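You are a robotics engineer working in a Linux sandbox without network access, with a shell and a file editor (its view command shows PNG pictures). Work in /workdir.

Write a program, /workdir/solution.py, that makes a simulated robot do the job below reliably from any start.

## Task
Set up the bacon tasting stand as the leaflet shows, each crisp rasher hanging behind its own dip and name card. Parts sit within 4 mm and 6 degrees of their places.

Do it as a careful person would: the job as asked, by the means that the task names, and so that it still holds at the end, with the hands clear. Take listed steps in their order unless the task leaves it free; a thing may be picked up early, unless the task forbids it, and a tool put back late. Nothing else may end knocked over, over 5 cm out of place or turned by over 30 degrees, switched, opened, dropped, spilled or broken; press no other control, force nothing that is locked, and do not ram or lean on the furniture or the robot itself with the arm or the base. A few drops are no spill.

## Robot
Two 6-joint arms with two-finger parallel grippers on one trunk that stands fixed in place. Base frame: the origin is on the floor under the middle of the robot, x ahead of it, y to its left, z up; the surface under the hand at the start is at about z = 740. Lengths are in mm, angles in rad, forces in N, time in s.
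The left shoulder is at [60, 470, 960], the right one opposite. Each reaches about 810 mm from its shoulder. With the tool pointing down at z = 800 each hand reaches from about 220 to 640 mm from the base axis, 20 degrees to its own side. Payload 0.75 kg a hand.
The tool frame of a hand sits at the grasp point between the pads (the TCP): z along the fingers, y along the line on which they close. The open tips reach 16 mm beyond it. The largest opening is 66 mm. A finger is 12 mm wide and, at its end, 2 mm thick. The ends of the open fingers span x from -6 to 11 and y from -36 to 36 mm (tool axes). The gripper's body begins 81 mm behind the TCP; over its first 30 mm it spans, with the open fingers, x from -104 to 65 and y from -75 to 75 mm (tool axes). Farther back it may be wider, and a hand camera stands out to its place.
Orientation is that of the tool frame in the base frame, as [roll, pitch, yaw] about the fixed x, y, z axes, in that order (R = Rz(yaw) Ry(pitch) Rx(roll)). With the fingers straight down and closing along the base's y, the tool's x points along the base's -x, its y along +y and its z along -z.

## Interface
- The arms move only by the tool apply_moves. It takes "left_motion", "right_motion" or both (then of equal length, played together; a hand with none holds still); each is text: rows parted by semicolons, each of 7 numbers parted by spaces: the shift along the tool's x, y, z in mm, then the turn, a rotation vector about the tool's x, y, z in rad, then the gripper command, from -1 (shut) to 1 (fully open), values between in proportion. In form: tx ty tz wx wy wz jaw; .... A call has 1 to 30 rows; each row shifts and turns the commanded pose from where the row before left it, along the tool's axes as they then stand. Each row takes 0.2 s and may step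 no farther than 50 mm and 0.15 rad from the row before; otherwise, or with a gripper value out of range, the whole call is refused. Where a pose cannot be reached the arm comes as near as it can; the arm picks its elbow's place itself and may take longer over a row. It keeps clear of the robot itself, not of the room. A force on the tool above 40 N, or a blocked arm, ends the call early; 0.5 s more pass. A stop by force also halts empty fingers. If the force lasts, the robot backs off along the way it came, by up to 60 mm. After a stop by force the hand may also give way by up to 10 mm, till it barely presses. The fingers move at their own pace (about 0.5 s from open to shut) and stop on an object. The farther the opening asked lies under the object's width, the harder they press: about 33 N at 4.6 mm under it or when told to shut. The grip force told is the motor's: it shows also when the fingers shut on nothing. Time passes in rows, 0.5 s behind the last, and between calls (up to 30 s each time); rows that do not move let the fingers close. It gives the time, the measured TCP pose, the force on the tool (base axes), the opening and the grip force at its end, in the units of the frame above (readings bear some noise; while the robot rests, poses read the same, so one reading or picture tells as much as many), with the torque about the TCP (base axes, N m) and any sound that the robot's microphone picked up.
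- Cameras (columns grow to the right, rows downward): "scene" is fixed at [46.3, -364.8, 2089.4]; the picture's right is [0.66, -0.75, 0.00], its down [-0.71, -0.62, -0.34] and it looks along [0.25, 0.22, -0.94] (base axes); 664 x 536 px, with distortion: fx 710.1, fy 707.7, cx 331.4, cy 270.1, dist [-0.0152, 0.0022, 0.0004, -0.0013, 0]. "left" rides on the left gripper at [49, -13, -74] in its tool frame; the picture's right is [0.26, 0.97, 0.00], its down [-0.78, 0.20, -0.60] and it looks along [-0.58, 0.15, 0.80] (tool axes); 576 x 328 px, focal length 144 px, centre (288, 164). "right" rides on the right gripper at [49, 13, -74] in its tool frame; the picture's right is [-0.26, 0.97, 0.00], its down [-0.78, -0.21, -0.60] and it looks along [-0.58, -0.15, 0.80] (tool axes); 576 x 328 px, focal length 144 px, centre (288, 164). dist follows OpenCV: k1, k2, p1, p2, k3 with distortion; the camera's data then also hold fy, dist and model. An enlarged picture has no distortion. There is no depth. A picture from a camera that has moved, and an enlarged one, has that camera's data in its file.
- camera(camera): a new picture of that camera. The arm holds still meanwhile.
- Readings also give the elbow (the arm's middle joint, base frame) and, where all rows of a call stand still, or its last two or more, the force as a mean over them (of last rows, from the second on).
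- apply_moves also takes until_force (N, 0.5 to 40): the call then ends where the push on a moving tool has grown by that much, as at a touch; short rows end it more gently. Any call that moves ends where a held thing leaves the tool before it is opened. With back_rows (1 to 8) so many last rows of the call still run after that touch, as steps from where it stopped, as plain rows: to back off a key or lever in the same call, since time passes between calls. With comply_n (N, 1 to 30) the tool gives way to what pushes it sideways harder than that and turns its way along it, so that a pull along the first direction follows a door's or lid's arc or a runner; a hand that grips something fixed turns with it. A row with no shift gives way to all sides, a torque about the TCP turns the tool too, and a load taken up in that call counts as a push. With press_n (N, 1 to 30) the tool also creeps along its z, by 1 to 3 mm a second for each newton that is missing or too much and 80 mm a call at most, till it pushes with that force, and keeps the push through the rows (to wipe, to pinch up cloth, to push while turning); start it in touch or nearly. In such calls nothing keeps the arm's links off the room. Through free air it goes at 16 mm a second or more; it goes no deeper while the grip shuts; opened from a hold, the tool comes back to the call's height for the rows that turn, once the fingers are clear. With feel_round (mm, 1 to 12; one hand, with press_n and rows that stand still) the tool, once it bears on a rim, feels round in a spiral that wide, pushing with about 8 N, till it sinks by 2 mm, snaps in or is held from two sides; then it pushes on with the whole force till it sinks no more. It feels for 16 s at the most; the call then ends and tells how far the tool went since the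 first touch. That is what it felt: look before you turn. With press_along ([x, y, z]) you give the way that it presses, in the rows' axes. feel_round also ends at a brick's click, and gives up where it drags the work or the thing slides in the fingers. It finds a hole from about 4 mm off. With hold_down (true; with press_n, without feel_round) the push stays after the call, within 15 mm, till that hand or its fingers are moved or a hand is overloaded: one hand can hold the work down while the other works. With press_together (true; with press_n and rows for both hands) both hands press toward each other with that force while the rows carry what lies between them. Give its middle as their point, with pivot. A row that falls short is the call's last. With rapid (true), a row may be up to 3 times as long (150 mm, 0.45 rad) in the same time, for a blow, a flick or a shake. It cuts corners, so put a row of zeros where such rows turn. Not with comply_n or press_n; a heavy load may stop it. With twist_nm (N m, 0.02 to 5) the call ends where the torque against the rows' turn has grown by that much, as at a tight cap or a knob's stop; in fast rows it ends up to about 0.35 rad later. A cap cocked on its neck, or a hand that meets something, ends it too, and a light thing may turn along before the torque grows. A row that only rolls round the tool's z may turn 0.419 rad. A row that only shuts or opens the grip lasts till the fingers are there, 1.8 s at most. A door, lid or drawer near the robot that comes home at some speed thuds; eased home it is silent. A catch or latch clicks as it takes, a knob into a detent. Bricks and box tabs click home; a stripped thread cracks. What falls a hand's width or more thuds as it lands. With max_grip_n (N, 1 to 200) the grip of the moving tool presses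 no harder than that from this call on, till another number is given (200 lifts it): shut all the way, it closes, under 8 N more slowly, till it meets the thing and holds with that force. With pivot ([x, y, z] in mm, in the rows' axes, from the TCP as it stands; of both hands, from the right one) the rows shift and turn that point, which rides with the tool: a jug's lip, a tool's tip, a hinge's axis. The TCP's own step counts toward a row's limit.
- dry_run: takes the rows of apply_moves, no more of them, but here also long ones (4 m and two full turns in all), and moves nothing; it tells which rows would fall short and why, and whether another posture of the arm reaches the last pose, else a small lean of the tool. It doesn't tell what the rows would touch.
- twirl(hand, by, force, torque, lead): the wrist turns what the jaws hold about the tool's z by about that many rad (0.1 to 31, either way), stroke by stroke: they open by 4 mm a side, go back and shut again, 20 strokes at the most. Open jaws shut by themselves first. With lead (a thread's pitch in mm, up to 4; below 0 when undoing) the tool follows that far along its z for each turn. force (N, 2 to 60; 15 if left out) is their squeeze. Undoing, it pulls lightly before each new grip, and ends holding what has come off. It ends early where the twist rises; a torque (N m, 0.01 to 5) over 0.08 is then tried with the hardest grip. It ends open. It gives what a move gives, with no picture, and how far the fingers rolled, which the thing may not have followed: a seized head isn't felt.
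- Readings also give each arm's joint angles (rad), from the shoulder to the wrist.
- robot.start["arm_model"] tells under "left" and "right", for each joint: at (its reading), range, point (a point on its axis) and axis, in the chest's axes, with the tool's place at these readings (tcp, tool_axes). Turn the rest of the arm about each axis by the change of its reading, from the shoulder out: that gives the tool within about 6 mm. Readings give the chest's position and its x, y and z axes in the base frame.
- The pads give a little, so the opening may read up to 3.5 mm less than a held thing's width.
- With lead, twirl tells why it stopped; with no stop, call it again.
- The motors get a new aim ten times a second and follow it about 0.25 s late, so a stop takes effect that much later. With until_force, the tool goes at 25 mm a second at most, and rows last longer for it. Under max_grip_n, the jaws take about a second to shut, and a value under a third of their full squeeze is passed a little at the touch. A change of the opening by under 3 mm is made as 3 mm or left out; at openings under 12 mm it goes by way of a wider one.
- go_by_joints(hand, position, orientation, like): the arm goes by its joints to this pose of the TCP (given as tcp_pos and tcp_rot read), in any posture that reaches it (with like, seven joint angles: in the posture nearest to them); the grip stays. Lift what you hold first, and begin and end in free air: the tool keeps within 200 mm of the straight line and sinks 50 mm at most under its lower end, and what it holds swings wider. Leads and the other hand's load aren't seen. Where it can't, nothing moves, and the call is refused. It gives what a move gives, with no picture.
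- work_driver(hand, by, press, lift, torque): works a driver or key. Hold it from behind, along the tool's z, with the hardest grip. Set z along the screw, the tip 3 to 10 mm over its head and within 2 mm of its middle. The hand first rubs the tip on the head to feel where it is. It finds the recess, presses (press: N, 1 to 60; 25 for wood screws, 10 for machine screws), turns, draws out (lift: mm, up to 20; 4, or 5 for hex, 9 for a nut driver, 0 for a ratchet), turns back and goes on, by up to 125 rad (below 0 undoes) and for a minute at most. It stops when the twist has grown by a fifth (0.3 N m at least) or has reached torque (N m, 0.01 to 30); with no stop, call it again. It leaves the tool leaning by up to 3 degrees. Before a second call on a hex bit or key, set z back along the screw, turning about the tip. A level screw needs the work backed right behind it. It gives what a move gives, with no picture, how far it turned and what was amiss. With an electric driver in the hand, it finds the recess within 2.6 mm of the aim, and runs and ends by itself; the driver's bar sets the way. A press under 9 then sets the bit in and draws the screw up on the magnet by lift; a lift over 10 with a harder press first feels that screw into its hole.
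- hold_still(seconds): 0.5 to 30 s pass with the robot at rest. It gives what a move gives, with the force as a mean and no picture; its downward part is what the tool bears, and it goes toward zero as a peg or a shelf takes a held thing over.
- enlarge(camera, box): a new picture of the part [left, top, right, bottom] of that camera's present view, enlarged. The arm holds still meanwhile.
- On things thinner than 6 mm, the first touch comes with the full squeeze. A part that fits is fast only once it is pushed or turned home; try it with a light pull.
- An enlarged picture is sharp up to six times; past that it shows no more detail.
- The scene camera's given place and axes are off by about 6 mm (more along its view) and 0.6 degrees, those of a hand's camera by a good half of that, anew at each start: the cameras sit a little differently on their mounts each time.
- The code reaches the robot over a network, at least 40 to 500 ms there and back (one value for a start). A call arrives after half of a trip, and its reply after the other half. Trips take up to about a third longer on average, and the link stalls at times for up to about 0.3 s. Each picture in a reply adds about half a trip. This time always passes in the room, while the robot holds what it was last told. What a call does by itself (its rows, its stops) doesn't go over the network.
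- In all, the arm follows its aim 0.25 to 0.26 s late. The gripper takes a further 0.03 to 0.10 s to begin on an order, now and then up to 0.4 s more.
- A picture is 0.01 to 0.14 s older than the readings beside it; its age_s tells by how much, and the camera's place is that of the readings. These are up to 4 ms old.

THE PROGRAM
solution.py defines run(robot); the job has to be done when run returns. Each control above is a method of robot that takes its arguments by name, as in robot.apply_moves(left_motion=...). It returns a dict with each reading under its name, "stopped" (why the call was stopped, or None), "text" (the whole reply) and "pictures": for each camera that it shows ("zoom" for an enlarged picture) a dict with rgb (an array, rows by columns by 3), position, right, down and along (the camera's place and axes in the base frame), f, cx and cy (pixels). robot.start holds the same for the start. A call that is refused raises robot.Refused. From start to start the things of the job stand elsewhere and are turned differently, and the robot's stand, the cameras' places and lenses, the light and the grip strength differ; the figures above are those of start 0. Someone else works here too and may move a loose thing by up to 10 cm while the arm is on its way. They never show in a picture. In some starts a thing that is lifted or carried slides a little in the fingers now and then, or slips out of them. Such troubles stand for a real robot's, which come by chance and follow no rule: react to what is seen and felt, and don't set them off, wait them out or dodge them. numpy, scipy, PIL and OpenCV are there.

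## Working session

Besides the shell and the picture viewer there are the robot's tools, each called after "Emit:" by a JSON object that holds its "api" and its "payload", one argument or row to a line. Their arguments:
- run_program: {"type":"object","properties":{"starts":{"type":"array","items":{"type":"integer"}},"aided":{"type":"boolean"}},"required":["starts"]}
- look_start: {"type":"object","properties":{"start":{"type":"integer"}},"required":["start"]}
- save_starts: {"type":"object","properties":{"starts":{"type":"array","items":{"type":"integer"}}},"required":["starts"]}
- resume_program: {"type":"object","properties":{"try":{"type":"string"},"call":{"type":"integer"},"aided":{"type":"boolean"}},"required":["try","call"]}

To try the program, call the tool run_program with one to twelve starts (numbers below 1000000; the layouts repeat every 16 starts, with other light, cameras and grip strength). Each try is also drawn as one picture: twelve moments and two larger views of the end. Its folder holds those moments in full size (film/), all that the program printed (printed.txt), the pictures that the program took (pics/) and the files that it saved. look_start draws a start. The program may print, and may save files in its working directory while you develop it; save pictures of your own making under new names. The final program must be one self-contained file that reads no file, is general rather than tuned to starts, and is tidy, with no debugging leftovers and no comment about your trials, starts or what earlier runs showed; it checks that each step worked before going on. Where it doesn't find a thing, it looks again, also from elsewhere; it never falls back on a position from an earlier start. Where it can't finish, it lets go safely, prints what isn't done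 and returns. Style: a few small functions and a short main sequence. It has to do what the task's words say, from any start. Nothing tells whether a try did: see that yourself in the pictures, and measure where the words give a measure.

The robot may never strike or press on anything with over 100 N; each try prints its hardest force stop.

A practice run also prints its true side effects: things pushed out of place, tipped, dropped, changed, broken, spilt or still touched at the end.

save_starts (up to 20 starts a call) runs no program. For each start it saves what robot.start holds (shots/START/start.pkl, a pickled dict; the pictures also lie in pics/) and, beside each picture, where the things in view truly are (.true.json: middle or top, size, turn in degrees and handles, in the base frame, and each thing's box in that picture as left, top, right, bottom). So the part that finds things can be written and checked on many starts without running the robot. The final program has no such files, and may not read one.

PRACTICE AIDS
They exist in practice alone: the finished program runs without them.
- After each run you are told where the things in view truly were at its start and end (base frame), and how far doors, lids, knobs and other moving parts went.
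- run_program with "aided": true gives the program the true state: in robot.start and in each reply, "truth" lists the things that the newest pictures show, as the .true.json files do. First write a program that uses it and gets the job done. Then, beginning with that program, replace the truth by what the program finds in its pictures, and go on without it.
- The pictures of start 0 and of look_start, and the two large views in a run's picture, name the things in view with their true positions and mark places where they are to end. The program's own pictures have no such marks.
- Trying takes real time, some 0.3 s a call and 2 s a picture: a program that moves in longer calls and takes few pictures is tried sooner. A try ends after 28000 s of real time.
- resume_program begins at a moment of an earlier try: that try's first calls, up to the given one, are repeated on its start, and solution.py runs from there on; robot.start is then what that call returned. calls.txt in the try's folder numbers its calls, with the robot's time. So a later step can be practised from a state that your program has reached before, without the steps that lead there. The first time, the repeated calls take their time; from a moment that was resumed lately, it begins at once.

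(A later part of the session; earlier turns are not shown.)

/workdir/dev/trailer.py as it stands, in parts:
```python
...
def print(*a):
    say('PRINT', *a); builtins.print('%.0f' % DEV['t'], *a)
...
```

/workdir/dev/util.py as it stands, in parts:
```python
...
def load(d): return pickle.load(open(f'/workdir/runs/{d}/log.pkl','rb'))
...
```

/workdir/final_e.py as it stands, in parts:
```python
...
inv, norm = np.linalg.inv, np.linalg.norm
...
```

Emit:
{"api": "run_program", "payload": {
  "starts": [139,140,150,151,152,153,154,155,156,157,158,159]
}}

```text
start 139: the program ran to its end; ended at 1861 s after 920 calls; force stops 0; side effects: none; picture: runs/051_start139/film.png
truly, at the start (base frame, mm): walnut tasting stand middle [399.0, -165.0, 758.0], turned -94.0 degrees; brass post middle [216.0, 134.0, 829.0], turned -91.0 degrees; brass post middle [214.0, 80.0, 829.0], turned -91.0 degrees; bacon rail middle [536.0, -164.0, 747.0], turned -90.0 degrees; crisp maple rasher middle [434.0, -485.0, 815.0], turned 27.0 degrees; mustard cup middle [648.0, 195.0, 758.0], turned 26.0 degrees; maple name card middle [437.0, 118.0, 774.0], turned -85.0 degrees; crisp pepper rasher middle [324.0, -542.0, 815.0], turned 27.0 degrees; barbecue sauce cup middle [488.0, 205.0, 758.0], turned -96.0 degrees; pepper name card middle [341.0, 110.0, 774.0], turned -85.0 degrees; crisp chilli rasher middle [489.0, -457.0, 815.0], turned 27.0 degrees; ketchup cup middle [250.0, 214.0, 758.0], turned 115.0 degrees; chilli name card middle [389.0, 114.0, 774.0], turned -85.0 degrees; crisp herb rasher middle [379.0, -514.0, 815.0], turned 27.0 degrees; herb dip cup middle [338.0, 248.0, 758.0], turned 57.0 degrees; herb name card middle [294.0, 106.0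, 774.0], turned -85.0 degrees
truly, at the end (base frame, mm): walnut tasting stand middle [399.0, -165.0, 758.0], turned -94.0 degrees; brass post middle [437.0, -336.0, 833.0], turned -56.0 degrees; brass post middle [461.0, -1.0, 833.0], turned 167.0 degrees; bacon rail middle [536.0, -164.0, 747.0], turned -90.0 degrees; crisp maple rasher middle [434.0, -485.0, 815.0], turned 27.0 degrees; mustard cup middle [396.0, -45.0, 766.0], turned 12.0 degrees; maple name card middle [329.0, -199.0, 784.0], turned -94.0 degrees; crisp pepper rasher middle [324.0, -542.0, 815.0], turned 27.0 degrees; barbecue sauce cup middle [391.0, -124.0, 766.0], turned -161.0 degrees; crisp chilli rasher middle [489.0, -457.0, 815.0], turned 27.0 degrees; ketchup cup middle [385.0, -203.0, 766.0], turned 141.0 degrees; chilli name card middle [340.0, -41.0, 784.0], turned -94.0 degrees; crisp herb rasher middle [379.0, -514.0, 815.0], turned 27.0 degrees; herb dip cup middle [380.0, -283.0, 766.0], turned -46.0 degrees; herb name card middle [334.0, -120.0, 784.0], turned -94.0 degrees; grate leg middle [287.0, 854.0, 778.0], turned -90.0 degrees
the pepper cup is not where it was
the pepper card is not where it was
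no hand can bring the rail to its place
no hand can bring the rail to its place
no hand can bring the rail to its place
no hand can bring the rail to its place
no hand can bring the rail to its place
no hand can bring the rail to its place
no hand can bring the rail to its place
gave up on the rail
not done: the rail, the maple rasher, the pepper rasher, the chilli rasher, the herb rasher

start 140: the program ran to its end; ended at 1472 s after 626 calls; force stops 0; side effects: none; picture: runs/051_start140/film.png
truly, at the start (base frame, mm): walnut tasting stand middle [441.0, -215.0, 758.0], turned -93.0 degrees; brass post middle [258.0, -10.0, 829.0], turned -108.0 degrees; brass post middle [241.0, -61.0, 829.0], turned -108.0 degrees; bacon rail middle [272.0, -321.0, 747.0], turned 75.0 degrees; crisp maple rasher middle [385.0, -578.0, 815.0], turned -7.0 degrees; mustard cup middle [588.0, 71.0, 758.0], turned 111.0 degrees; maple name card middle [505.0, 38.0, 774.0], turned -89.0 degrees; crisp pepper rasher middle [262.0, -563.0, 815.0], turned -7.0 degrees; barbecue sauce cup middle [404.0, 206.0, 758.0], turned 50.0 degrees; pepper name card middle [409.0, 36.0, 774.0], turned -89.0 degrees; crisp chilli rasher middle [447.0, -586.0, 815.0], turned -7.0 degrees; ketchup cup middle [239.0, 157.0, 758.0], turned 84.0 degrees; chilli name card middle [457.0, 37.0, 774.0], turned -89.0 degrees; crisp herb rasher middle [324.0, -571.0, 815.0], turned -7.0 degrees; herb dip cup middle [346.0, 120.0, 758.0], turned 104.0 degrees; herb name card middle [361.0, 35.0, 774.0], turned -89.0 degrees
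truly, at the end (base frame, mm): walnut tasting stand middle [441.0, -215.0, 758.0], turned -93.0 degrees; brass post middle [482.0, -386.0, 833.0], turned -45.0 degrees; brass post middle [501.0, -50.0, 833.0], turned -148.0 degrees; bacon rail middle [491.0, -219.0, 905.0], turned 87.0 degrees; crisp maple rasher middle [499.0, -97.0, 871.0], turned 85.0 degrees; mustard cup middle [435.0, -95.0, 766.0], turned 114.0 degrees; maple name card middle [380.0, -91.0, 784.0], turned -93.0 degrees; crisp pepper rasher middle [493.0, -179.0, 871.0], turned 86.0 degrees; barbecue sauce cup middle [431.0, -174.0, 766.0], turned -3.0 degrees; pepper name card middle [376.0, -171.0, 784.0], turned -93.0 degrees; crisp chilli rasher middle [488.0, -258.0, 871.0], turned 87.0 degrees; ketchup cup middle [427.0, -254.0, 766.0], turned 151.0 degrees; chilli name card middle [371.0, -251.0, 784.0], turned -93.0 degrees; crisp herb rasher middle [484.0, -336.0, 871.0], turned 85.0 degrees; herb dip cup middle [422.0, -334.0, 766.0], turned 10.0 degrees; herb name card middle [367.0, -332.0, 784.0], turned -93.0 degrees
the stand is set up

start 150: the program ran to its end; ended at 1398 s after 609 calls; force stops 0; side effects: none; picture: runs/051_start150/film.png
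truly, at the start (base frame, mm): walnut tasting stand middle [448.0, -246.0, 758.0], turned -103.0 degrees; brass post middle [244.0, 60.0, 829.0], turned -90.0 degrees; brass post middle [243.0, 6.0, 829.0], turned -90.0 degrees; bacon rail middle [287.0, -266.0, 747.0], turned -92.0 degrees; crisp maple rasher middle [472.0, -575.0, 815.0], turned 19.0 degrees; mustard cup middle [322.0, 95.0, 758.0], turned 161.0 degrees; maple name card middle [555.0, 65.0, 774.0], turned -107.0 degrees; crisp pepper rasher middle [355.0, -615.0, 815.0], turned 19.0 degrees; barbecue sauce cup middle [460.0, 199.0, 758.0], turned 31.0 degrees; pepper name card middle [463.0, 94.0, 774.0], turned -107.0 degrees; crisp chilli rasher middle [531.0, -555.0, 815.0], turned 19.0 degrees; ketchup cup middle [248.0, 202.0, 758.0], turned -89.0 degrees; chilli name card middle [509.0, 80.0, 774.0], turned -107.0 degrees; crisp herb rasher middle [414.0, -595.0, 815.0], turned 19.0 degrees; herb dip cup middle [655.0, 142.0, 758.0], turned -66.0 degrees; herb name card middle [418.0, 109.0, 774.0], turned -107.0 degrees
truly, at the end (base frame, mm): walnut tasting stand middle [448.0, -246.0, 758.0], turned -103.0 degrees; brass post middle [461.0, -420.0, 833.0], turned 156.0 degrees; brass post middle [534.0, -93.0, 833.0], turned -72.0 degrees; bacon rail middle [497.0, -256.0, 905.0], turned -103.0 degrees; crisp maple rasher middle [523.0, -140.0, 871.0], turned 75.0 degrees; mustard cup middle [463.0, -126.0, 766.0], turned 49.0 degrees; maple name card middle [409.0, -113.0, 784.0], turned -103.0 degrees; crisp pepper rasher middle [505.0, -219.0, 871.0], turned 77.0 degrees; barbecue sauce cup middle [446.0, -203.0, 766.0], turned -32.0 degrees; pepper name card middle [391.0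, -191.0, 784.0], turned -102.0 degrees; crisp chilli rasher middle [488.0, -297.0, 871.0], turned 77.0 degrees; ketchup cup middle [428.0, -281.0, 766.0], turned -31.0 degrees; chilli name card middle [374.0, -269.0, 784.0], turned -102.0 degrees; crisp herb rasher middle [471.0, -377.0, 871.0], turned 77.0 degrees; herb dip cup middle [411.0, -359.0, 766.0], turned -168.0 degrees; herb name card middle [357.0, -347.0, 784.0], turned -102.0 degrees
the stand is set up

start 151: the program ran to its end; ended at 1740 s after 735 calls; force stops 0; side effects: none; picture: runs/051_start151/film.png
truly, at the start (base frame, mm): walnut tasting stand middle [467.0, -105.0, 758.0], turned -90.0 degrees; brass post middle [304.0, 196.0, 829.0], turned -65.0 degrees; brass post middle [326.0, 147.0, 829.0], turned -65.0 degrees; bacon rail middle [320.0, -158.0, 747.0], turned -82.0 degrees; crisp maple rasher middle [590.0, -415.0, 815.0], turned 15.0 degrees; mustard cup middle [304.0, 321.0, 758.0], turned -120.0 degrees; maple name card middle [563.0, 217.0, 774.0], turned -85.0 degrees; crisp pepper rasher middle [470.0, -446.0, 815.0], turned 15.0 degrees; barbecue sauce cup middle [645.0, 209.0, 758.0], turned -3.0 degrees; pepper name card middle [467.0, 209.0, 774.0], turned -85.0 degrees; crisp chilli rasher middle [650.0, -400.0, 815.0], turned 15.0 degrees; ketchup cup middle [530.0, 313.0, 758.0], turned 62.0 degrees; chilli name card middle [515.0, 213.0, 774.0], turned -85.0 degrees; crisp herb rasher middle [530.0, -431.0, 815.0], turned 15.0 degrees; herb dip cup middle [645.0, 118.0, 758.0], turned -68.0 degrees; herb name card middle [419.0, 205.0, 774.0], turned -85.0 degrees
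truly, at the end (base frame, mm): walnut tasting stand middle [467.0, -104.0, 758.0], turned -90.0 degrees; brass post middle [517.0, 64.0, 833.0], turned -59.0 degrees; brass post middle [517.0, -272.0, 833.0], turned -131.0 degrees; bacon rail middle [517.0, -104.0, 905.0], turned -90.0 degrees; crisp maple rasher middle [517.0, 16.0, 871.0], turned 90.0 degrees; mustard cup middle [456.0, 14.0, 766.0], turned 141.0 degrees; maple name card middle [399.0, 15.0, 784.0], turned -90.0 degrees; crisp pepper rasher middle [516.0, -64.0, 871.0], turned 90.0 degrees; barbecue sauce cup middle [455.0, -66.0, 766.0], turned -12.0 degrees; pepper name card middle [398.0, -65.0, 784.0], turned -90.0 degrees; crisp chilli rasher middle [518.0, -145.0, 871.0], turned 89.0 degrees; ketchup cup middle [455.0, -143.0, 766.0], turned 21.0 degrees; chilli name card middle [399.0, -144.0, 784.0], turned -90.0 degrees; crisp herb rasher middle [517.0, -226.0, 871.0], turned 89.0 degrees; herb dip cup middle [455.0, -224.0, 766.0], turned -87.0 degrees; herb name card middle [399.0, -226.0, 784.0], turned -90.0 degrees
the stand is set up

start 152: the program ran to its end; ended at 1540 s after 726 calls; force stops 0; side effects: none; picture: runs/051_start152/film.png
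truly, at the start (base frame, mm): walnut tasting stand middle [523.0, -165.0, 758.0], turned 105.0 degrees; brass post middle [308.0, 160.0, 829.0], turned -86.0 degrees; brass post middle [311.0, 106.0, 829.0], turned -86.0 degrees; bacon rail middle [309.0, -210.0, 747.0], turned -78.0 degrees; crisp maple rasher middle [545.0, -489.0, 815.0], turned -5.0 degrees; mustard cup middle [482.0, 290.0, 758.0], turned 129.0 degrees; maple name card middle [543.0, 125.0, 774.0], turned -93.0 degrees; crisp pepper rasher middle [422.0, -478.0, 815.0], turned -5.0 degrees; barbecue sauce cup middle [654.0, 101.0, 758.0], turned 157.0 degrees; pepper name card middle [447.0, 130.0, 774.0], turned -93.0 degrees; crisp chilli rasher middle [607.0, -495.0, 815.0], turned -5.0 degrees; ketchup cup middle [336.0, 262.0, 758.0], turned 88.0 degrees; chilli name card middle [495.0, 128.0, 774.0], turned -93.0 degrees; crisp herb rasher middle [484.0, -484.0, 815.0], turned -5.0 degrees; herb dip cup middle [722.0, 253.0, 758.0], turned 95.0 degrees; herb name card middle [400.0, 132.0, 774.0], turned -93.0 degrees
truly, at the end (base frame, mm): walnut tasting stand middle [519.0, -165.0, 758.0], turned 106.0 degrees; brass post middle [426.0, -18.0, 833.0], turned -64.0 degrees; brass post middle [517.0, -341.0, 833.0], turned -112.0 degrees; bacon rail middle [471.0, -179.0, 905.0], turned -74.0 degrees; crisp maple rasher middle [504.0, -295.0, 871.0], turned 105.0 degrees; mustard cup middle [565.0, -278.0, 766.0], turned 55.0 degrees; maple name card middle [618.0, -263.0, 784.0], turned -74.0 degrees; crisp pepper rasher middle [482.0, -218.0, 871.0], turned 106.0 degrees; barbecue sauce cup middle [542.0, -201.0, 766.0], turned 123.0 degrees; pepper name card middle [597.0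, -185.0, 784.0], turned -74.0 degrees; crisp chilli rasher middle [460.0, -142.0, 871.0], turned 106.0 degrees; ketchup cup middle [520.0, -123.0, 766.0], turned 44.0 degrees; chilli name card middle [574.0, -110.0, 784.0], turned -74.0 degrees; crisp herb rasher middle [438.0, -65.0, 871.0], turned 103.0 degrees; herb dip cup middle [499.0, -47.0, 766.0], turned 51.0 degrees; herb name card middle [552.0, -31.0, 784.0], turned -74.0 degrees
the stand is set up

start 153: the program ran to its end; ended at 1322 s after 626 calls; force stops 0; side effects: none; picture: runs/051_start153/film.png
truly, at the start (base frame, mm): walnut tasting stand middle [448.0, -116.0, 758.0], turned -93.0 degrees; brass post middle [300.0, 206.0, 829.0], turned -71.0 degrees; brass post middle [317.0, 155.0, 829.0], turned -71.0 degrees; bacon rail middle [289.0, -90.0, 747.0], turned -97.0 degrees; crisp maple rasher middle [472.0, -422.0, 815.0], turned 21.0 degrees; mustard cup middle [605.0, 22.0, 758.0], turned 91.0 degrees; maple name card middle [650.0, 200.0, 774.0], turned -89.0 degrees; crisp pepper rasher middle [357.0, -467.0, 815.0], turned 21.0 degrees; barbecue sauce cup middle [543.0, 357.0, 758.0], turned 107.0 degrees; pepper name card middle [554.0, 199.0, 774.0], turned -89.0 degrees; crisp chilli rasher middle [530.0, -399.0, 815.0], turned 21.0 degrees; ketchup cup middle [435.0, 265.0, 758.0], turned -77.0 degrees; chilli name card middle [602.0, 200.0, 774.0], turned -89.0 degrees; crisp herb rasher middle [415.0, -444.0, 815.0], turned 21.0 degrees; herb dip cup middle [382.0, 345.0, 758.0], turned -122.0 degrees; herb name card middle [506.0, 199.0, 774.0], turned -89.0 degrees
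truly, at the end (base frame, mm): walnut tasting stand middle [448.0, -116.0, 758.0], turned -93.0 degrees; brass post middle [506.0, 50.0, 833.0], turned -95.0 degrees; brass post middle [490.0, -286.0, 833.0], turned -134.0 degrees; bacon rail middle [499.0, -118.0, 905.0], turned -93.0 degrees; crisp maple rasher middle [505.0, 2.0, 871.0], turned 86.0 degrees; mustard cup middle [442.0, 5.0, 766.0], turned 68.0 degrees; maple name card middle [387.0, 6.0, 784.0], turned -93.0 degrees; crisp pepper rasher middle [501.0, -79.0, 871.0], turned 87.0 degrees; barbecue sauce cup middle [439.0, -76.0, 766.0], turned 44.0 degrees; pepper name card middle [383.0, -73.0, 784.0], turned -92.0 degrees; crisp chilli rasher middle [498.0, -158.0, 871.0], turned 87.0 degrees; ketchup cup middle [436.0, -154.0, 766.0], turned -90.0 degrees; chilli name card middle [379.0, -154.0, 784.0], turned -93.0 degrees; crisp herb rasher middle [493.0, -237.0, 871.0], turned 86.0 degrees; herb dip cup middle [431.0, -235.0, 766.0], turned -114.0 degrees; herb name card middle [375.0, -233.0, 784.0], turned -93.0 degrees
the stand is set up

start 154: the program ran to its end; ended at 1615 s after 678 calls; force stops 0; side effects: none; picture: runs/051_start154/film.png
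truly, at the start (base frame, mm): walnut tasting stand middle [488.0, -69.0, 758.0], turned -88.0 degrees; brass post middle [362.0, 243.0, 829.0], turned -83.0 degrees; brass post middle [368.0, 189.0, 829.0], turned -83.0 degrees; bacon rail middle [336.0, -130.0, 747.0], turned -88.0 degrees; crisp maple rasher middle [611.0, -419.0, 815.0], turned -8.0 degrees; mustard cup middle [452.0, 319.0, 758.0], turned -40.0 degrees; maple name card middle [599.0, 178.0, 774.0], turned -92.0 degrees; crisp pepper rasher middle [488.0, -401.0, 815.0], turned -8.0 degrees; barbecue sauce cup middle [656.0, -136.0, 758.0], turned -6.0 degrees; pepper name card middle [503.0, 182.0, 774.0], turned -92.0 degrees; crisp chilli rasher middle [672.0, -428.0, 815.0], turned -8.0 degrees; ketchup cup middle [561.0, 288.0, 758.0], turned 43.0 degrees; chilli name card middle [551.0, 180.0, 774.0], turned -92.0 degrees; crisp herb rasher middle [549.0, -410.0, 815.0], turned -8.0 degrees; herb dip cup middle [663.0, 250.0, 758.0], turned -15.0 degrees; herb name card middle [455.0, 184.0, 774.0], turned -92.0 degrees
truly, at the end (base frame, mm): walnut tasting stand middle [488.0, -68.0, 758.0], turned -88.0 degrees; brass post middle [544.0, -234.0, 833.0], turned -153.0 degrees; brass post middle [532.0, 101.0, 833.0], turned -75.0 degrees; bacon rail middle [538.0, -67.0, 905.0], turned -88.0 degrees; crisp maple rasher middle [534.0, 52.0, 871.0], turned 92.0 degrees; mustard cup middle [473.0, 50.0, 766.0], turned -57.0 degrees; maple name card middle [416.0, 48.0, 784.0], turned -88.0 degrees; crisp pepper rasher middle [537.0, -28.0, 871.0], turned 93.0 degrees; barbecue sauce cup middle [474.0, -30.0, 766.0], turned -14.0 degrees; pepper name card middle [418.0, -31.0,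 784.0], turned -88.0 degrees; crisp chilli rasher middle [540.0, -106.0, 871.0], turned 93.0 degrees; ketchup cup middle [478.0, -109.0, 766.0], turned 67.0 degrees; chilli name card middle [422.0, -111.0, 784.0], turned -88.0 degrees; crisp herb rasher middle [543.0, -187.0, 871.0], turned 92.0 degrees; herb dip cup middle [481.0, -189.0, 766.0], turned -12.0 degrees; herb name card middle [425.0, -192.0, 784.0], turned -88.0 degrees
the stand is set up

start 155: the program ran to its end; ended at 1577 s after 601 calls; force stops 0; side effects: none; picture: runs/051_start155/film.png
truly, at the start (base frame, mm): walnut tasting stand middle [399.0, -165.0, 758.0], turned -94.0 degrees; brass post middle [216.0, 134.0, 829.0], turned -91.0 degrees; brass post middle [214.0, 80.0, 829.0], turned -91.0 degrees; bacon rail middle [536.0, -164.0, 747.0], turned -90.0 degrees; crisp maple rasher middle [434.0, -485.0, 815.0], turned 27.0 degrees; mustard cup middle [648.0, 195.0, 758.0], turned 26.0 degrees; maple name card middle [437.0, 118.0, 774.0], turned -85.0 degrees; crisp pepper rasher middle [324.0, -542.0, 815.0], turned 27.0 degrees; barbecue sauce cup middle [488.0, 205.0, 758.0], turned -96.0 degrees; pepper name card middle [341.0, 110.0, 774.0], turned -85.0 degrees; crisp chilli rasher middle [489.0, -457.0, 815.0], turned 27.0 degrees; ketchup cup middle [250.0, 214.0, 758.0], turned 115.0 degrees; chilli name card middle [389.0, 114.0, 774.0], turned -85.0 degrees; crisp herb rasher middle [379.0, -514.0, 815.0], turned 27.0 degrees; herb dip cup middle [338.0, 248.0, 758.0], turned 57.0 degrees; herb name card middle [294.0, 106.0, 774.0], turned -85.0 degrees
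truly, at the end (base frame, mm): walnut tasting stand middle [399.0, -165.0, 758.0], turned -94.0 degrees; brass post middle [437.0, -336.0, 833.0], turned -52.0 degrees; brass post middle [461.0, 0.0, 833.0], turned 6.0 degrees; bacon rail middle [449.0, -168.0, 905.0], turned -94.0 degrees; crisp maple rasher middle [459.0, -47.0, 871.0], turned 85.0 degrees; mustard cup middle [396.0, -45.0, 766.0], turned 12.0 degrees; maple name card middle [340.0, -41.0, 784.0], turned -94.0 degrees; crisp pepper rasher middle [453.0, -130.0, 871.0], turned 86.0 degrees; barbecue sauce cup middle [390.0, -125.0, 766.0], turned -161.0 degrees; pepper name card middle [334.0, -121.0, 784.0], turned -94.0 degrees; crisp chilli rasher middle [446.0, -209.0, 871.0], turned 86.0 degrees; ketchup cup middle [384.0, -203.0, 766.0], turned 142.0 degrees; chilli name card middle [329.0, -199.0, 784.0], turned -94.0 degrees; crisp herb rasher middle [441.0, -289.0, 871.0], turned 84.0 degrees; herb dip cup middle [379.0, -283.0, 766.0], turned -46.0 degrees; herb name card middle [323.0, -279.0, 784.0], turned -94.0 degrees
the pepper cup is not where it was
the stand is set up

start 156: the program ran to its end; ended at 1225 s after 548 calls; force stops 0; side effects: none; picture: runs/051_start156/film.png
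truly, at the start (base frame, mm): walnut tasting stand middle [441.0, -215.0, 758.0], turned -93.0 degrees; brass post middle [258.0, -10.0, 829.0], turned -108.0 degrees; brass post middle [241.0, -61.0, 829.0], turned -108.0 degrees; bacon rail middle [272.0, -321.0, 747.0], turned 75.0 degrees; crisp maple rasher middle [385.0, -578.0, 815.0], turned -7.0 degrees; mustard cup middle [588.0, 71.0, 758.0], turned 111.0 degrees; maple name card middle [505.0, 38.0, 774.0], turned -89.0 degrees; crisp pepper rasher middle [262.0, -563.0, 815.0], turned -7.0 degrees; barbecue sauce cup middle [404.0, 206.0, 758.0], turned 50.0 degrees; pepper name card middle [409.0, 36.0, 774.0], turned -89.0 degrees; crisp chilli rasher middle [447.0, -586.0, 815.0], turned -7.0 degrees; ketchup cup middle [239.0, 157.0, 758.0], turned 84.0 degrees; chilli name card middle [457.0, 37.0, 774.0], turned -89.0 degrees; crisp herb rasher middle [324.0, -571.0, 815.0], turned -7.0 degrees; herb dip cup middle [346.0, 120.0, 758.0], turned 104.0 degrees; herb name card middle [361.0, 35.0, 774.0], turned -89.0 degrees
truly, at the end (base frame, mm): walnut tasting stand middle [441.0, -215.0, 758.0], turned -93.0 degrees; brass post middle [482.0, -386.0, 833.0], turned -44.0 degrees; brass post middle [501.0, -51.0, 833.0], turned -153.0 degrees; bacon rail middle [492.0, -218.0, 905.0], turned 87.0 degrees; crisp maple rasher middle [499.0, -99.0, 871.0], turned 85.0 degrees; mustard cup middle [436.0, -96.0, 766.0], turned 118.0 degrees; maple name card middle [380.0, -91.0, 784.0], turned -93.0 degrees; crisp pepper rasher middle [493.0, -180.0, 871.0], turned 86.0 degrees; barbecue sauce cup middle [431.0, -175.0, 766.0], turned -3.0 degrees; pepper name card middle [376.0, -171.0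, 784.0], turned -93.0 degrees; crisp chilli rasher middle [489.0, -259.0, 871.0], turned 86.0 degrees; ketchup cup middle [427.0, -254.0, 766.0], turned 151.0 degrees; chilli name card middle [371.0, -252.0, 784.0], turned -94.0 degrees; crisp herb rasher middle [485.0, -339.0, 871.0], turned 84.0 degrees; herb dip cup middle [423.0, -334.0, 766.0], turned 11.0 degrees; herb name card middle [367.0, -332.0, 784.0], turned -94.0 degrees
the stand is set up

start 157: the program ran to its end; ended at 930 s after 506 calls; force stops 0; side effects: none; picture: runs/051_start157/film.png
truly, at the start (base frame, mm): walnut tasting stand middle [446.0, -115.0, 758.0], turned -88.0 degrees; brass post middle [314.0, 175.0, 829.0], turned -77.0 degrees; brass post middle [326.0, 123.0, 829.0], turned -77.0 degrees; bacon rail middle [320.0, -185.0, 747.0], turned -90.0 degrees; crisp maple rasher middle [569.0, -494.0, 815.0], turned -24.0 degrees; mustard cup middle [566.0, 302.0, 758.0], turned 168.0 degrees; maple name card middle [553.0, 197.0, 774.0], turned -87.0 degrees; crisp pepper rasher middle [456.0, -444.0, 815.0], turned -24.0 degrees; barbecue sauce cup middle [694.0, 273.0, 758.0], turned -160.0 degrees; pepper name card middle [457.0, 193.0, 774.0], turned -87.0 degrees; crisp chilli rasher middle [626.0, -519.0, 815.0], turned -24.0 degrees; ketchup cup middle [452.0, 318.0, 758.0], turned 80.0 degrees; chilli name card middle [505.0, 195.0, 774.0], turned -87.0 degrees; crisp herb rasher middle [513.0, -469.0, 815.0], turned -24.0 degrees; herb dip cup middle [689.0, 137.0, 758.0], turned -36.0 degrees; herb name card middle [409.0, 191.0, 774.0], turned -87.0 degrees
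truly, at the end (base frame, mm): walnut tasting stand middle [446.0, -115.0, 758.0], turned -88.0 degrees; brass post middle [314.0, 175.0, 829.0], turned -77.0 degrees; brass post middle [326.0, 123.0, 829.0], turned -77.0 degrees; bacon rail middle [320.0, -185.0, 747.0], turned -90.0 degrees; crisp maple rasher middle [569.0, -494.0, 815.0], turned -24.0 degrees; mustard cup middle [430.0, 3.0, 766.0], turned 150.0 degrees; maple name card middle [553.0, 197.0, 774.0], turned -87.0 degrees; crisp pepper rasher middle [456.0, -444.0, 815.0], turned -24.0 degrees; barbecue sauce cup middle [432.0, -75.0, 766.0], turned -178.0 degrees; pepper name card middle [457.0, 193.0, 774.0], turned -87.0 degrees; crisp chilli rasher middle [626.0, -519.0, 815.0], turned -24.0 degrees; ketchup cup middle [437.0, -155.0, 766.0], turned 112.0 degrees; chilli name card middle [505.0, 195.0, 774.0], turned -87.0 degrees; crisp herb rasher middle [513.0, -469.0, 815.0], turned -24.0 degrees; herb dip cup middle [773.0, 151.0, 758.0], turned -37.0 degrees; herb name card middle [409.0, 191.0, 774.0], turned -87.0 degrees
the herb cup is not where it was
the herb cup is not in sight
gave up on the herb cup
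not done: the herb cup, the maple card, the pepper card, the chilli card, the herb card, the first post, the second post, the rail, the maple rasher, the pepper rasher, the chilli rasher, the herb rasher

start 158: the program ran to its end; ended at 1478 s after 626 calls; force stops 0; side effects: none; picture: runs/051_start158/film.png
truly, at the start (base frame, mm): walnut tasting stand middle [441.0, -166.0, 758.0], turned -88.0 degrees; brass post middle [321.0, 147.0, 829.0], turned -99.0 degrees; brass post middle [312.0, 94.0, 829.0], turned -99.0 degrees; bacon rail middle [310.0, -147.0, 747.0], turned -93.0 degrees; crisp maple rasher middle [574.0, -524.0, 815.0], turned -20.0 degrees; mustard cup middle [590.0, -6.0, 758.0], turned -133.0 degrees; maple name card middle [531.0, 90.0, 774.0], turned -92.0 degrees; crisp pepper rasher middle [457.0, -481.0, 815.0], turned -20.0 degrees; barbecue sauce cup middle [679.0, 143.0, 758.0], turned -128.0 degrees; pepper name card middle [435.0, 93.0, 774.0], turned -92.0 degrees; crisp chilli rasher middle [632.0, -545.0, 815.0], turned -20.0 degrees; ketchup cup middle [707.0, 231.0, 758.0], turned 122.0 degrees; chilli name card middle [483.0, 91.0, 774.0], turned -92.0 degrees; crisp herb rasher middle [516.0, -503.0, 815.0], turned -20.0 degrees; herb dip cup middle [547.0, 230.0, 758.0], turned -152.0 degrees; herb name card middle [388.0, 94.0, 774.0], turned -92.0 degrees
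truly, at the end (base frame, mm): walnut tasting stand middle [441.0, -166.0, 758.0], turned -88.0 degrees; brass post middle [485.0, 4.0, 833.0], turned -128.0 degrees; brass post middle [496.0, -332.0, 833.0], turned -118.0 degrees; bacon rail middle [491.0, -164.0, 905.0], turned -88.0 degrees; crisp maple rasher middle [487.0, -45.0, 871.0], turned 93.0 degrees; mustard cup middle [425.0, -45.0, 766.0], turned -161.0 degrees; maple name card middle [370.0, -48.0, 784.0], turned -88.0 degrees; crisp pepper rasher middle [490.0, -125.0, 871.0], turned 91.0 degrees; barbecue sauce cup middle [428.0, -126.0, 766.0], turned -157.0 degrees; pepper name card middle [371.0, -127.0, 784.0], turned -88.0 degrees; crisp chilli rasher middle [492.0, -205.0, 871.0], turned 92.0 degrees; ketchup cup middle [430.0, -205.0, 766.0], turned 104.0 degrees; chilli name card middle [374.0, -207.0, 784.0], turned -88.0 degrees; crisp herb rasher middle [495.0, -284.0, 871.0], turned 92.0 degrees; herb dip cup middle [433.0, -286.0, 766.0], turned 179.0 degrees; herb name card middle [377.0, -287.0, 784.0], turned -88.0 degrees
the pepper cup is not where it was
the stand is set up

start 159: the program ran to its end; ended at 1709 s after 662 calls; force stops 0; side effects: none; picture: runs/051_start159/film.png
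truly, at the start (base frame, mm): walnut tasting stand middle [465.0, -246.0, 758.0], turned -79.0 degrees; brass post middle [248.0, 75.0, 829.0], turned -79.0 degrees; brass post middle [259.0, 22.0, 829.0], turned -79.0 degrees; bacon rail middle [298.0, -239.0, 747.0], turned 84.0 degrees; crisp maple rasher middle [521.0, -575.0, 815.0], turned -6.0 degrees; mustard cup middle [502.0, 134.0, 758.0], turned 28.0 degrees; maple name card middle [488.0, 32.0, 774.0], turned -88.0 degrees; crisp pepper rasher middle [398.0, -562.0, 815.0], turned -6.0 degrees; barbecue sauce cup middle [416.0, 139.0, 758.0], turned -64.0 degrees; pepper name card middle [392.0, 29.0, 774.0], turned -88.0 degrees; crisp chilli rasher middle [583.0, -582.0, 815.0], turned -6.0 degrees; ketchup cup middle [338.0, 176.0, 758.0], turned -165.0 degrees; chilli name card middle [440.0, 31.0, 774.0], turned -88.0 degrees; crisp herb rasher middle [460.0, -568.0, 815.0], turned -6.0 degrees; herb dip cup middle [615.0, 121.0, 758.0], turned 148.0 degrees; herb name card middle [344.0, 28.0, 774.0], turned -88.0 degrees
truly, at the end (base frame, mm): walnut tasting stand middle [465.0, -246.0, 758.0], turned -79.0 degrees; brass post middle [483.0, -72.0, 833.0], turned -109.0 degrees; brass post middle [545.0, -402.0, 833.0], turned -139.0 degrees; bacon rail middle [515.0, -237.0, 905.0], turned 101.0 degrees; crisp maple rasher middle [493.0, -122.0, 871.0], turned 99.0 degrees; mustard cup middle [432.0, -132.0, 766.0], turned 19.0 degrees; maple name card middle [377.0, -141.0, 784.0], turned -79.0 degrees; crisp pepper rasher middle [508.0, -198.0, 871.0], turned 101.0 degrees; barbecue sauce cup middle [447.0, -209.0, 766.0], turned -84.0 degrees; pepper name card middle [392.0, -220.0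, 784.0], turned -79.0 degrees; crisp chilli rasher middle [523.0, -276.0, 871.0], turned 101.0 degrees; ketchup cup middle [461.0, -288.0, 766.0], turned 174.0 degrees; chilli name card middle [406.0, -299.0, 784.0], turned -79.0 degrees; crisp herb rasher middle [538.0, -357.0, 871.0], turned 100.0 degrees; herb dip cup middle [475.0, -368.0, 766.0], turned 49.0 degrees; herb name card middle [421.0, -378.0, 784.0], turned -79.0 degrees
the stand is set up
```

```bash
cd /workdir; cat dev/check.py | head -30; python dev/check.py <<'E'
140 : walnut tasting stand middle [441.0, -215.0, 758.0], turned -93.0 degrees; brass post middle [482.0, -386.0, 833.0], turned -45.0 degrees; brass post middle [501.0, -50.0, 833.0], turned -148.0 degrees; bacon rail middle [491.0, -219.0, 905.0], turned 87.0 degrees; crisp maple rasher middle [499.0, -97.0, 871.0], turned 85.0 degrees; mustard cup middle [435.0, -95.0, 766.0], turned 114.0 degrees; maple name card middle [380.0, -91.0, 784.0], turned -93.0 degrees; crisp pepper rasher middle [493.0, -179.0, 871.0], turned 86.0 degrees; barbecue sauce cup middle [431.0, -174.0, 766.0], turned -3.0 degrees; pepper name card middle [376.0, -171.0, 784.0], turned -93.0 degrees; crisp chilli rasher middle [488.0, -258.0, 871.0], turned 87.0 degrees; ketchup cup middle [427.0, -254.0, 766.0], turned 151.0 degrees; chilli name card middle [371.0, -251.0, 784.0], turned -93.0 degrees; crisp herb rasher middle [484.0, -336.0, 871.0], turned 85.0 degrees; herb dip cup middle [422.0, -334.0, 766.0], turned 10.0 degrees; herb name card middle [367.0, -332.0, 784.0], turned -93.0 degrees
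150 : walnut tasting stand middle [448.0, -246.0, 758.0], turned -103.0 degrees; brass post middle [461.0, -420.0, 833.0], turned 156.0 degrees; brass post middle [534.0, -93.0, 833.0], turned -72.0 degrees; bacon rail middle [497.0, -256.0, 905.0], turned -103.0 degrees; crisp maple rasher middle [523.0, -140.0, 871.0], turned 75.0 degrees; mustard cup middle [463.0, -126.0, 766.0], turned 49.0 degrees; maple name card middle [409.0, -113.0, 784.0], turned -103.0 degrees; crisp pepper rasher middle [505.0, -219.0, 871.0], turned 77.0 degrees; barbecue sauce cup middle [446.0, -203.0, 766.0], turned -32.0 degrees; pepper name card middle [391.0, -191.0, 784.0], turned -102.0 degrees; crisp chilli rasher middle [488.0, -297.0, 871.0], turned 77.0 degrees; ketchup cup middle [428.0, -281.0, 766.0], turned -31.0 degrees; chilli name card middle [374.0, -269.0, 784.0], turned -102.0 degrees; crisp herb rasher middle [471.0, -377.0, 871.0], turned 77.0 degrees; herb dip cup middle [411.0, -359.0, 766.0], turned -168.0 degrees; herb name card middle [357.0, -347.0, 784.0], turned -102.0 degrees
151 : walnut tasting stand middle [467.0, -104.0, 758.0], turned -90.0 degrees; brass post middle [517.0, 64.0, 833.0], turned -59.0 degrees; brass post middle [517.0, -272.0, 833.0], turned -131.0 degrees; bacon rail middle [517.0, -104.0, 905.0], turned -90.0 degrees; crisp maple rasher middle [517.0, 16.0, 871.0], turned 90.0 degrees; mustard cup middle [456.0, 14.0, 766.0], turned 141.0 degrees; maple name card middle [399.0, 15.0, 784.0], turned -90.0 degrees; crisp pepper rasher middle [516.0, -64.0, 871.0], turned 90.0 degrees; barbecue sauce cup middle [455.0, -66.0, 766.0], turned -12.0 degrees; pepper name card middle [398.0, -65.0, 784.0], turned -90.0 degrees; crisp chilli rasher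 middle [518.0, -145.0, 871.0], turned 89.0 degrees; ketchup cup middle [455.0, -143.0, 766.0], turned 21.0 degrees; chilli name card middle [399.0, -144.0, 784.0], turned -90.0 degrees; crisp herb rasher middle [517.0, -226.0, 871.0], turned 89.0 degrees; herb dip cup middle [455.0, -224.0, 766.0], turned -87.0 degrees; herb name card middle [399.0, -226.0, 784.0], turned -90.0 degrees
152 : walnut tasting stand middle [519.0, -165.0, 758.0], turned 106.0 degrees; brass post middle [426.0, -18.0, 833.0], turned -64.0 degrees; brass post middle [517.0, -341.0, 833.0], turned -112.0 degrees; bacon rail middle [471.0, -179.0, 905.0], turned -74.0 degrees; crisp maple rasher middle [504.0, -295.0, 871.0], turned 105.0 degrees; mustard cup middle [565.0, -278.0, 766.0], turned 55.0 degrees; maple name card middle [618.0, -263.0, 784.0], turned -74.0 degrees; crisp pepper rasher middle [482.0, -218.0, 871.0], turned 106.0 degrees; barbecue sauce cup middle [542.0, -201.0, 766.0], turned 123.0 degrees; pepper name card middle [597.0, -185.0, 784.0], turned -74.0 degrees; crisp chilli rasher middle [460.0, -142.0, 871.0], turned 106.0 degrees; ketchup cup middle [520.0, -123.0, 766.0], turned 44.0 degrees; chilli name card middle [574.0, -110.0, 784.0], turned -74.0 degrees; crisp herb rasher middle [438.0, -65.0, 871.0], turned 103.0 degrees; herb dip cup middle [499.0, -47.0, 766.0], turned 51.0 degrees; herb name card middle [552.0, -31.0, 784.0], turned -74.0 degrees
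153 : walnut tasting stand middle [448.0, -116.0, 758.0], turned -93.0 degrees; brass post middle [506.0, 50.0, 833.0], turned -95.0 degrees; brass post middle [490.0, -286.0, 833.0], turned -134.0 degrees; bacon rail middle [499.0, -118.0, 905.0], turned -93.0 degrees; crisp maple rasher middle [505.0, 2.0, 871.0], turned 86.0 degrees; mustard cup middle [442.0, 5.0, 766.0], turned 68.0 degrees; maple name card middle [387.0, 6.0, 784.0], turned -93.0 degrees; crisp pepper rasher middle [501.0, -79.0, 871.0], turned 87.0 degrees; barbecue sauce cup middle [439.0, -76.0, 766.0], turned 44.0 degrees; pepper name card middle [383.0, -73.0, 784.0], turned -92.0 degrees; crisp chilli rasher middle [498.0, -158.0, 871.0], turned 87.0 degrees; ketchup cup middle [436.0, -154.0, 766.0], turned -90.0 degrees; chilli name card middle [379.0, -154.0, 784.0], turned -93.0 degrees; crisp herb rasher middle [493.0, -237.0, 871.0], turned 86.0 degrees; herb dip cup middle [431.0, -235.0, 766.0], turned -114.0 degrees; herb name card middle [375.0, -233.0, 784.0], turned -93.0 degrees
154 : walnut tasting stand middle [488.0, -68.0, 758.0], turned -88.0 degrees; brass post middle [544.0, -234.0, 833.0], turned -153.0 degrees; brass post middle [532.0, 101.0, 833.0], turned -75.0 degrees; bacon rail middle [538.0, -67.0, 905.0], turned -88.0 degrees; crisp maple rasher middle [534.0, 52.0, 871.0], turned 92.0 degrees; mustard cup middle [473.0, 50.0, 766.0], turned -57.0 degrees; maple name card middle [416.0, 48.0, 784.0], turned -88.0 degrees; crisp pepper rasher middle [537.0, -28.0, 871.0], turned 93.0 degrees; barbecue sauce cup middle [474.0, -30.0, 766.0], turned -14.0 degrees; pepper name card middle [418.0, -31.0, 784.0], turned -88.0 degrees; crisp chilli rasher middle [540.0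, -106.0, 871.0], turned 93.0 degrees; ketchup cup middle [478.0, -109.0, 766.0], turned 67.0 degrees; chilli name card middle [422.0, -111.0, 784.0], turned -88.0 degrees; crisp herb rasher middle [543.0, -187.0, 871.0], turned 92.0 degrees; herb dip cup middle [481.0, -189.0, 766.0], turned -12.0 degrees; herb name card middle [425.0, -192.0, 784.0], turned -88.0 degrees
155 : walnut tasting stand middle [399.0, -165.0, 758.0], turned -94.0 degrees; brass post middle [437.0, -336.0, 833.0], turned -52.0 degrees; brass post middle [461.0, 0.0, 833.0], turned 6.0 degrees; bacon rail middle [449.0, -168.0, 905.0], turned -94.0 degrees; crisp maple rasher middle [459.0, -47.0, 871.0], turned 85.0 degrees; mustard cup middle [396.0, -45.0, 766.0], turned 12.0 degrees; maple name card middle [340.0, -41.0, 784.0], turned -94.0 degrees; crisp pepper rasher middle [453.0, -130.0, 871.0], turned 86.0 degrees; barbecue sauce cup middle [390.0, -125.0, 766.0], turned -161.0 degrees; pepper name card middle [334.0, -121.0, 784.0], turned -94.0 degrees; crisp chilli rasher middle [446.0, -209.0, 871.0], turned 86.0 degrees; ketchup cup middle [384.0, -203.0, 766.0], turned 142.0 degrees; chilli name card middle [329.0, -199.0, 784.0], turned -94.0 degrees; crisp herb rasher middle [441.0, -289.0, 871.0], turned 84.0 degrees; herb dip cup middle [379.0, -283.0, 766.0], turned -46.0 degrees; herb name card middle [323.0, -279.0, 784.0], turned -94.0 degrees
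156 : walnut tasting stand middle [441.0, -215.0, 758.0], turned -93.0 degrees; brass post middle [482.0, -386.0, 833.0], turned -44.0 degrees; brass post middle [501.0, -51.0, 833.0], turned -153.0 degrees; bacon rail middle [492.0, -218.0, 905.0], turned 87.0 degrees; crisp maple rasher middle [499.0, -99.0, 871.0], turned 85.0 degrees; mustard cup middle [436.0, -96.0, 766.0], turned 118.0 degrees; maple name card middle [380.0, -91.0, 784.0], turned -93.0 degrees; crisp pepper rasher middle [493.0, -180.0, 871.0], turned 86.0 degrees; barbecue sauce cup middle [431.0, -175.0, 766.0], turned -3.0 degrees; pepper name card middle [376.0, -171.0, 784.0], turned -93.0 degrees; crisp chilli rasher middle [489.0, -259.0, 871.0], turned 86.0 degrees; ketchup cup middle [427.0, -254.0, 766.0], turned 151.0 degrees; chilli name card middle [371.0, -252.0, 784.0], turned -94.0 degrees; crisp herb rasher middle [485.0, -339.0, 871.0], turned 84.0 degrees; herb dip cup middle [423.0, -334.0, 766.0], turned 11.0 degrees; herb name card middle [367.0, -332.0, 784.0], turned -94.0 degrees
158 : walnut tasting stand middle [441.0, -166.0, 758.0], turned -88.0 degrees; brass post middle [485.0, 4.0, 833.0], turned -128.0 degrees; brass post middle [496.0, -332.0, 833.0], turned -118.0 degrees; bacon rail middle [491.0, -164.0, 905.0], turned -88.0 degrees; crisp maple rasher middle [487.0, -45.0, 871.0], turned 93.0 degrees; mustard cup middle [425.0, -45.0, 766.0], turned -161.0 degrees; maple name card middle [370.0, -48.0, 784.0], turned -88.0 degrees; crisp pepper rasher middle [490.0, -125.0, 871.0], turned 91.0 degrees; barbecue sauce cup middle [428.0, -126.0, 766.0], turned -157.0 degrees; pepper name card middle [371.0, -127.0, 784.0], turned -88.0 degrees; crisp chilli rasher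 middle [492.0, -205.0, 871.0], turned 92.0 degrees; ketchup cup middle [430.0, -205.0, 766.0], turned 104.0 degrees; chilli name card middle [374.0, -207.0, 784.0], turned -88.0 degrees; crisp herb rasher middle [495.0, -284.0, 871.0], turned 92.0 degrees; herb dip cup middle [433.0, -286.0, 766.0], turned 179.0 degrees; herb name card middle [377.0, -287.0, 784.0], turned -88.0 degrees
159 : walnut tasting stand middle [465.0, -246.0, 758.0], turned -79.0 degrees; brass post middle [483.0, -72.0, 833.0], turned -109.0 degrees; brass post middle [545.0, -402.0, 833.0], turned -139.0 degrees; bacon rail middle [515.0, -237.0, 905.0], turned 101.0 degrees; crisp maple rasher middle [493.0, -122.0, 871.0], turned 99.0 degrees; mustard cup middle [432.0, -132.0, 766.0], turned 19.0 degrees; maple name card middle [377.0, -141.0, 784.0], turned -79.0 degrees; crisp pepper rasher middle [508.0, -198.0, 871.0], turned 101.0 degrees; barbecue sauce cup middle [447.0, -209.0, 766.0], turned -84.0 degrees; pepper name card middle [392.0, -220.0, 784.0], turned -79.0 degrees; crisp chilli rasher middle [523.0, -276.0, 871.0], turned 101.0 degrees; ketchup cup middle [461.0, -288.0, 766.0], turned 174.0 degrees; chilli name card middle [406.0, -299.0, 784.0], turned -79.0 degrees; crisp herb rasher middle [538.0, -357.0, 871.0], turned 100.0 degrees; herb dip cup middle [475.0, -368.0, 766.0], turned 49.0 degrees; herb name card middle [421.0, -378.0, 784.0], turned -79.0 degrees
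E
ls runs/051_start157/pics | grep png | tail -72 | tr '\n' ' '; python - <<'E'
import cv2,glob,numpy as np
fs=sorted(glob.glob('/workdir/runs/051_start157/pics/*.png'))[1:]
import json
sc=[f for f in fs if 'zoom' in f and abs(json.load(open(f[:-3]+'json'))['position'][2])>1400]
print([f[-12:] for f in sc])
ims=[cv2.imread(f) for f in sc[-4:]]
cv2.imwrite('/workdir/tmp/a.png',np.vstack([np.hstack([ims[0],ims[2]]),np.hstack([ims[1],ims[3]])]))
E
```

```text
import re,sys,numpy as np
G={'maple':-120,'mustard':-120,'pepper':-40,'barbecue':-40,'chilli':40,'ketchup':40,'herb':120}
for line in sys.stdin:
    it=[(n.strip(),np.array(eval(p)),float(a)) for n,p,a in re.findall(r'([a-z ]+) middle (\[.*?\]), turned (-?[\d.]+)',line)]
    if not it:continue
    s=it[0];best=None
    for dyaw in np.arange(-.5,.51,.05):
        a=np.radians(s[2]+dyaw);R=np.array([[np.cos(a),np.sin(a)],[-np.sin(a),np.cos(a)]]);out=[]
        for n,p,t in it[1:]:
            q=R@(p-s[1])[:2];x=next((v for k,v in G.items() if k in n),0)
            g={'post':(np.sign(q[0])*168,50,833),'rail':(0,50,905),'rasher':(x,50,871),'cup':(x,-12,766),'card':(x,-68,784)}[n.split()[-1]]
            out.append((n,np.linalg.norm(np.r_[q,p[2]]-g),0 if n.split()[-1] in('post','cup') else abs((t-s[2]+90)%180-90)))
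        c=sum(o[1]**2 for o in out if 'post' in o[0])
        if best is None or c<best[0]:best=c,out
    o=best[1];w=max(o,key=lambda x:x[1]);v=max(o,key=lambda x:x[2]);print(line[:4],len(o),'parts; worst %.1f mm (%s), %.0f deg (%s)'%(w[1],w[0],v[2],v[0]))
140  15 parts; worst 1.6 mm (crisp herb rasher), 2 deg (crisp maple rasher)
150  15 parts; worst 3.0 mm (crisp herb rasher), 2 deg (crisp maple rasher)
151  15 parts; worst 2.2 mm (mustard cup), 1 deg (crisp chilli rasher)
152  15 parts; worst 2.1 mm (chilli name card), 3 deg (crisp herb rasher)
153  15 parts; worst 2.3 mm (ketchup cup), 1 deg (crisp maple rasher)
154  15 parts; worst 1.9 mm (mustard cup), 1 deg (crisp pepper rasher)
155  15 parts; worst 2.5 mm (crisp maple rasher), 2 deg (crisp herb rasher)
156  15 parts; worst 2.1 mm (crisp pepper rasher), 3 deg (crisp herb rasher)
158  15 parts; worst 1.5 mm (mustard cup), 1 deg (crisp maple rasher)
159  15 parts; worst 3.3 mm (crisp maple rasher), 2 deg (crisp maple rasher)
429_left.png 430_zoom.png 438_left.png 439_zoom.png 447_left.png 448_zoom.png 458_left.png 459_zoom.png 466_right.png 467_zoom.png 468_zoom.png 469_zoom.png 470_zoom.png 472_right.png 473_zoom.png 474_zoom.png 475_zoom.png 476_zoom.png 478_right.png 479_zoom.png 480_zoom.png 481_zoom.png 482_zoom.png 487_left.png 488_zoom.png 489_zoom.png 490_zoom.png 491_zoom.png 493_left.png 494_zoom.png 495_zoom.png 496_zoom.png 497_zoom.png 499_left.png 500_zoom.png 501_zoom.png 502_zoom.png 503_zoom.png 507_right.png 508_zoom.png 509_zoom.png 510_zoom.png 511_zoom.png 513_right.png 514_zoom.png 515_zoom.png 516_zoom.png 517_zoom.png 520_right.png 521_zoom.png 522_zoom.png 523_zoom.png 524_zoom.png 529_left.png 530_zoom.png 531_zoom.png 532_zoom.png 533_zoom.png 535_left.png 536_zoom.png 537_zoom.png 538_zoom.png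 539_zoom.png 541_left.png 542_zoom.png 543_zoom.png 544_zoom.png 545_zoom.png 548_zoom.png 549_zoom.png 550_zoom.png 551_zoom.png []Traceback (most recent call last):
  File "<stdin>", line 7, in <module>
IndexError: list index out of range
```

View /workdir/tmp/a.png

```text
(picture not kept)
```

```bash
cd /workdir; python - <<'E'
import cv2,glob,json,numpy as np
for s in (139,140,150,151,152,153,154,155,156,157,158,159):
    j=json.load(open(f'runs/051_start{s}/pics/000_scene.json'));x,y,z=np.array(j['position'])-(420,-100,740);print(s,j['position'],abs(x)<.45*z and abs(y)<1.3*z and np.linalg.norm((x,y,z))<1600)
def quad(s,n):
    ims=[cv2.imread(f'runs/051_start{s}/pics/{n+i:03d}_zoom.png') for i in range(4)]
    return cv2.resize(np.vstack([np.hstack([ims[0],ims[2]]),np.hstack([ims[1],ims[3]])]),(864,492))
cv2.imwrite('tmp/a.png',np.vstack([np.hstack([quad(157,530),quad(157,536)]),np.hstack([quad(157,542),quad(157,548)])]))
fs=[f.split('/')[-1][:-4] for f in sorted(glob.glob('runs/051_start139/pics/*.png'))]
print(' '.join(f for f in fs if 'zoom' not in f))
E
```

```text
139 [-626.5, -1738.1, 1955.2] False
140 [-619.5, -734.6, 2114.2] False
150 [119.3, -488.5, 1769.0] True
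151 [247.4, -242.3, 1790.1] True
152 [239.7, -222.3, 1844.4] True
153 [216.1, -341.1, 1788.8] True
154 [291.5, -37.6, 1888.3] True
155 [99.2, -221.9, 1776.8] True
156 [158.5, -324.8, 1778.5] True
157 [126.7, -978.5, 1183.3] False
158 [237.6, -337.8, 1854.9] True
159 [128.1, -349.0, 1807.4] True
000_left 000_right 000_scene 006_right 013_right 020_right 030_left 048_left 054_left 059_left 065_left 070_left 075_left 081_left 086_left 097_right 102_right 108_right 113_right 119_right 125_right 129_right 135_right 139_right 146_right 153_right 162_left 169_left 175_left 184_right 190_right 196_right 206_left 212_left 219_left 233_left 240_left 255_left 263_right 272_right 285_right 293_left 306_left 319_left 327_right 339_right 355_right 361_left 371_left 385_left 388_left 395_right 401_right 407_right 416_left 422_left 428_left 436_right 442_right 448_right 458_left 464_left 470_left 484_left 493_left 507_left 516_right 524_right 538_right 544_left 552_left 570_left 578_right 585_right 599_right 602_right 611_right 625_right 628_right 634_right 640_right 649_left 655_left 663_left 675_left 683_right 690_left 700_left 711_left 719_right 730_right 741_right 745_right 753_right 767_right 775_right 781_right 787_right 795_left 804_right 810_right 816_right 824_left 834_right 840_right 846_right 854_left 863_right 869_right 875_right 883_left 893_right 899_right 905_right 913_left 922_right 928_right 934_right 942_left 952_right 958_right 964_right 972_left
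```

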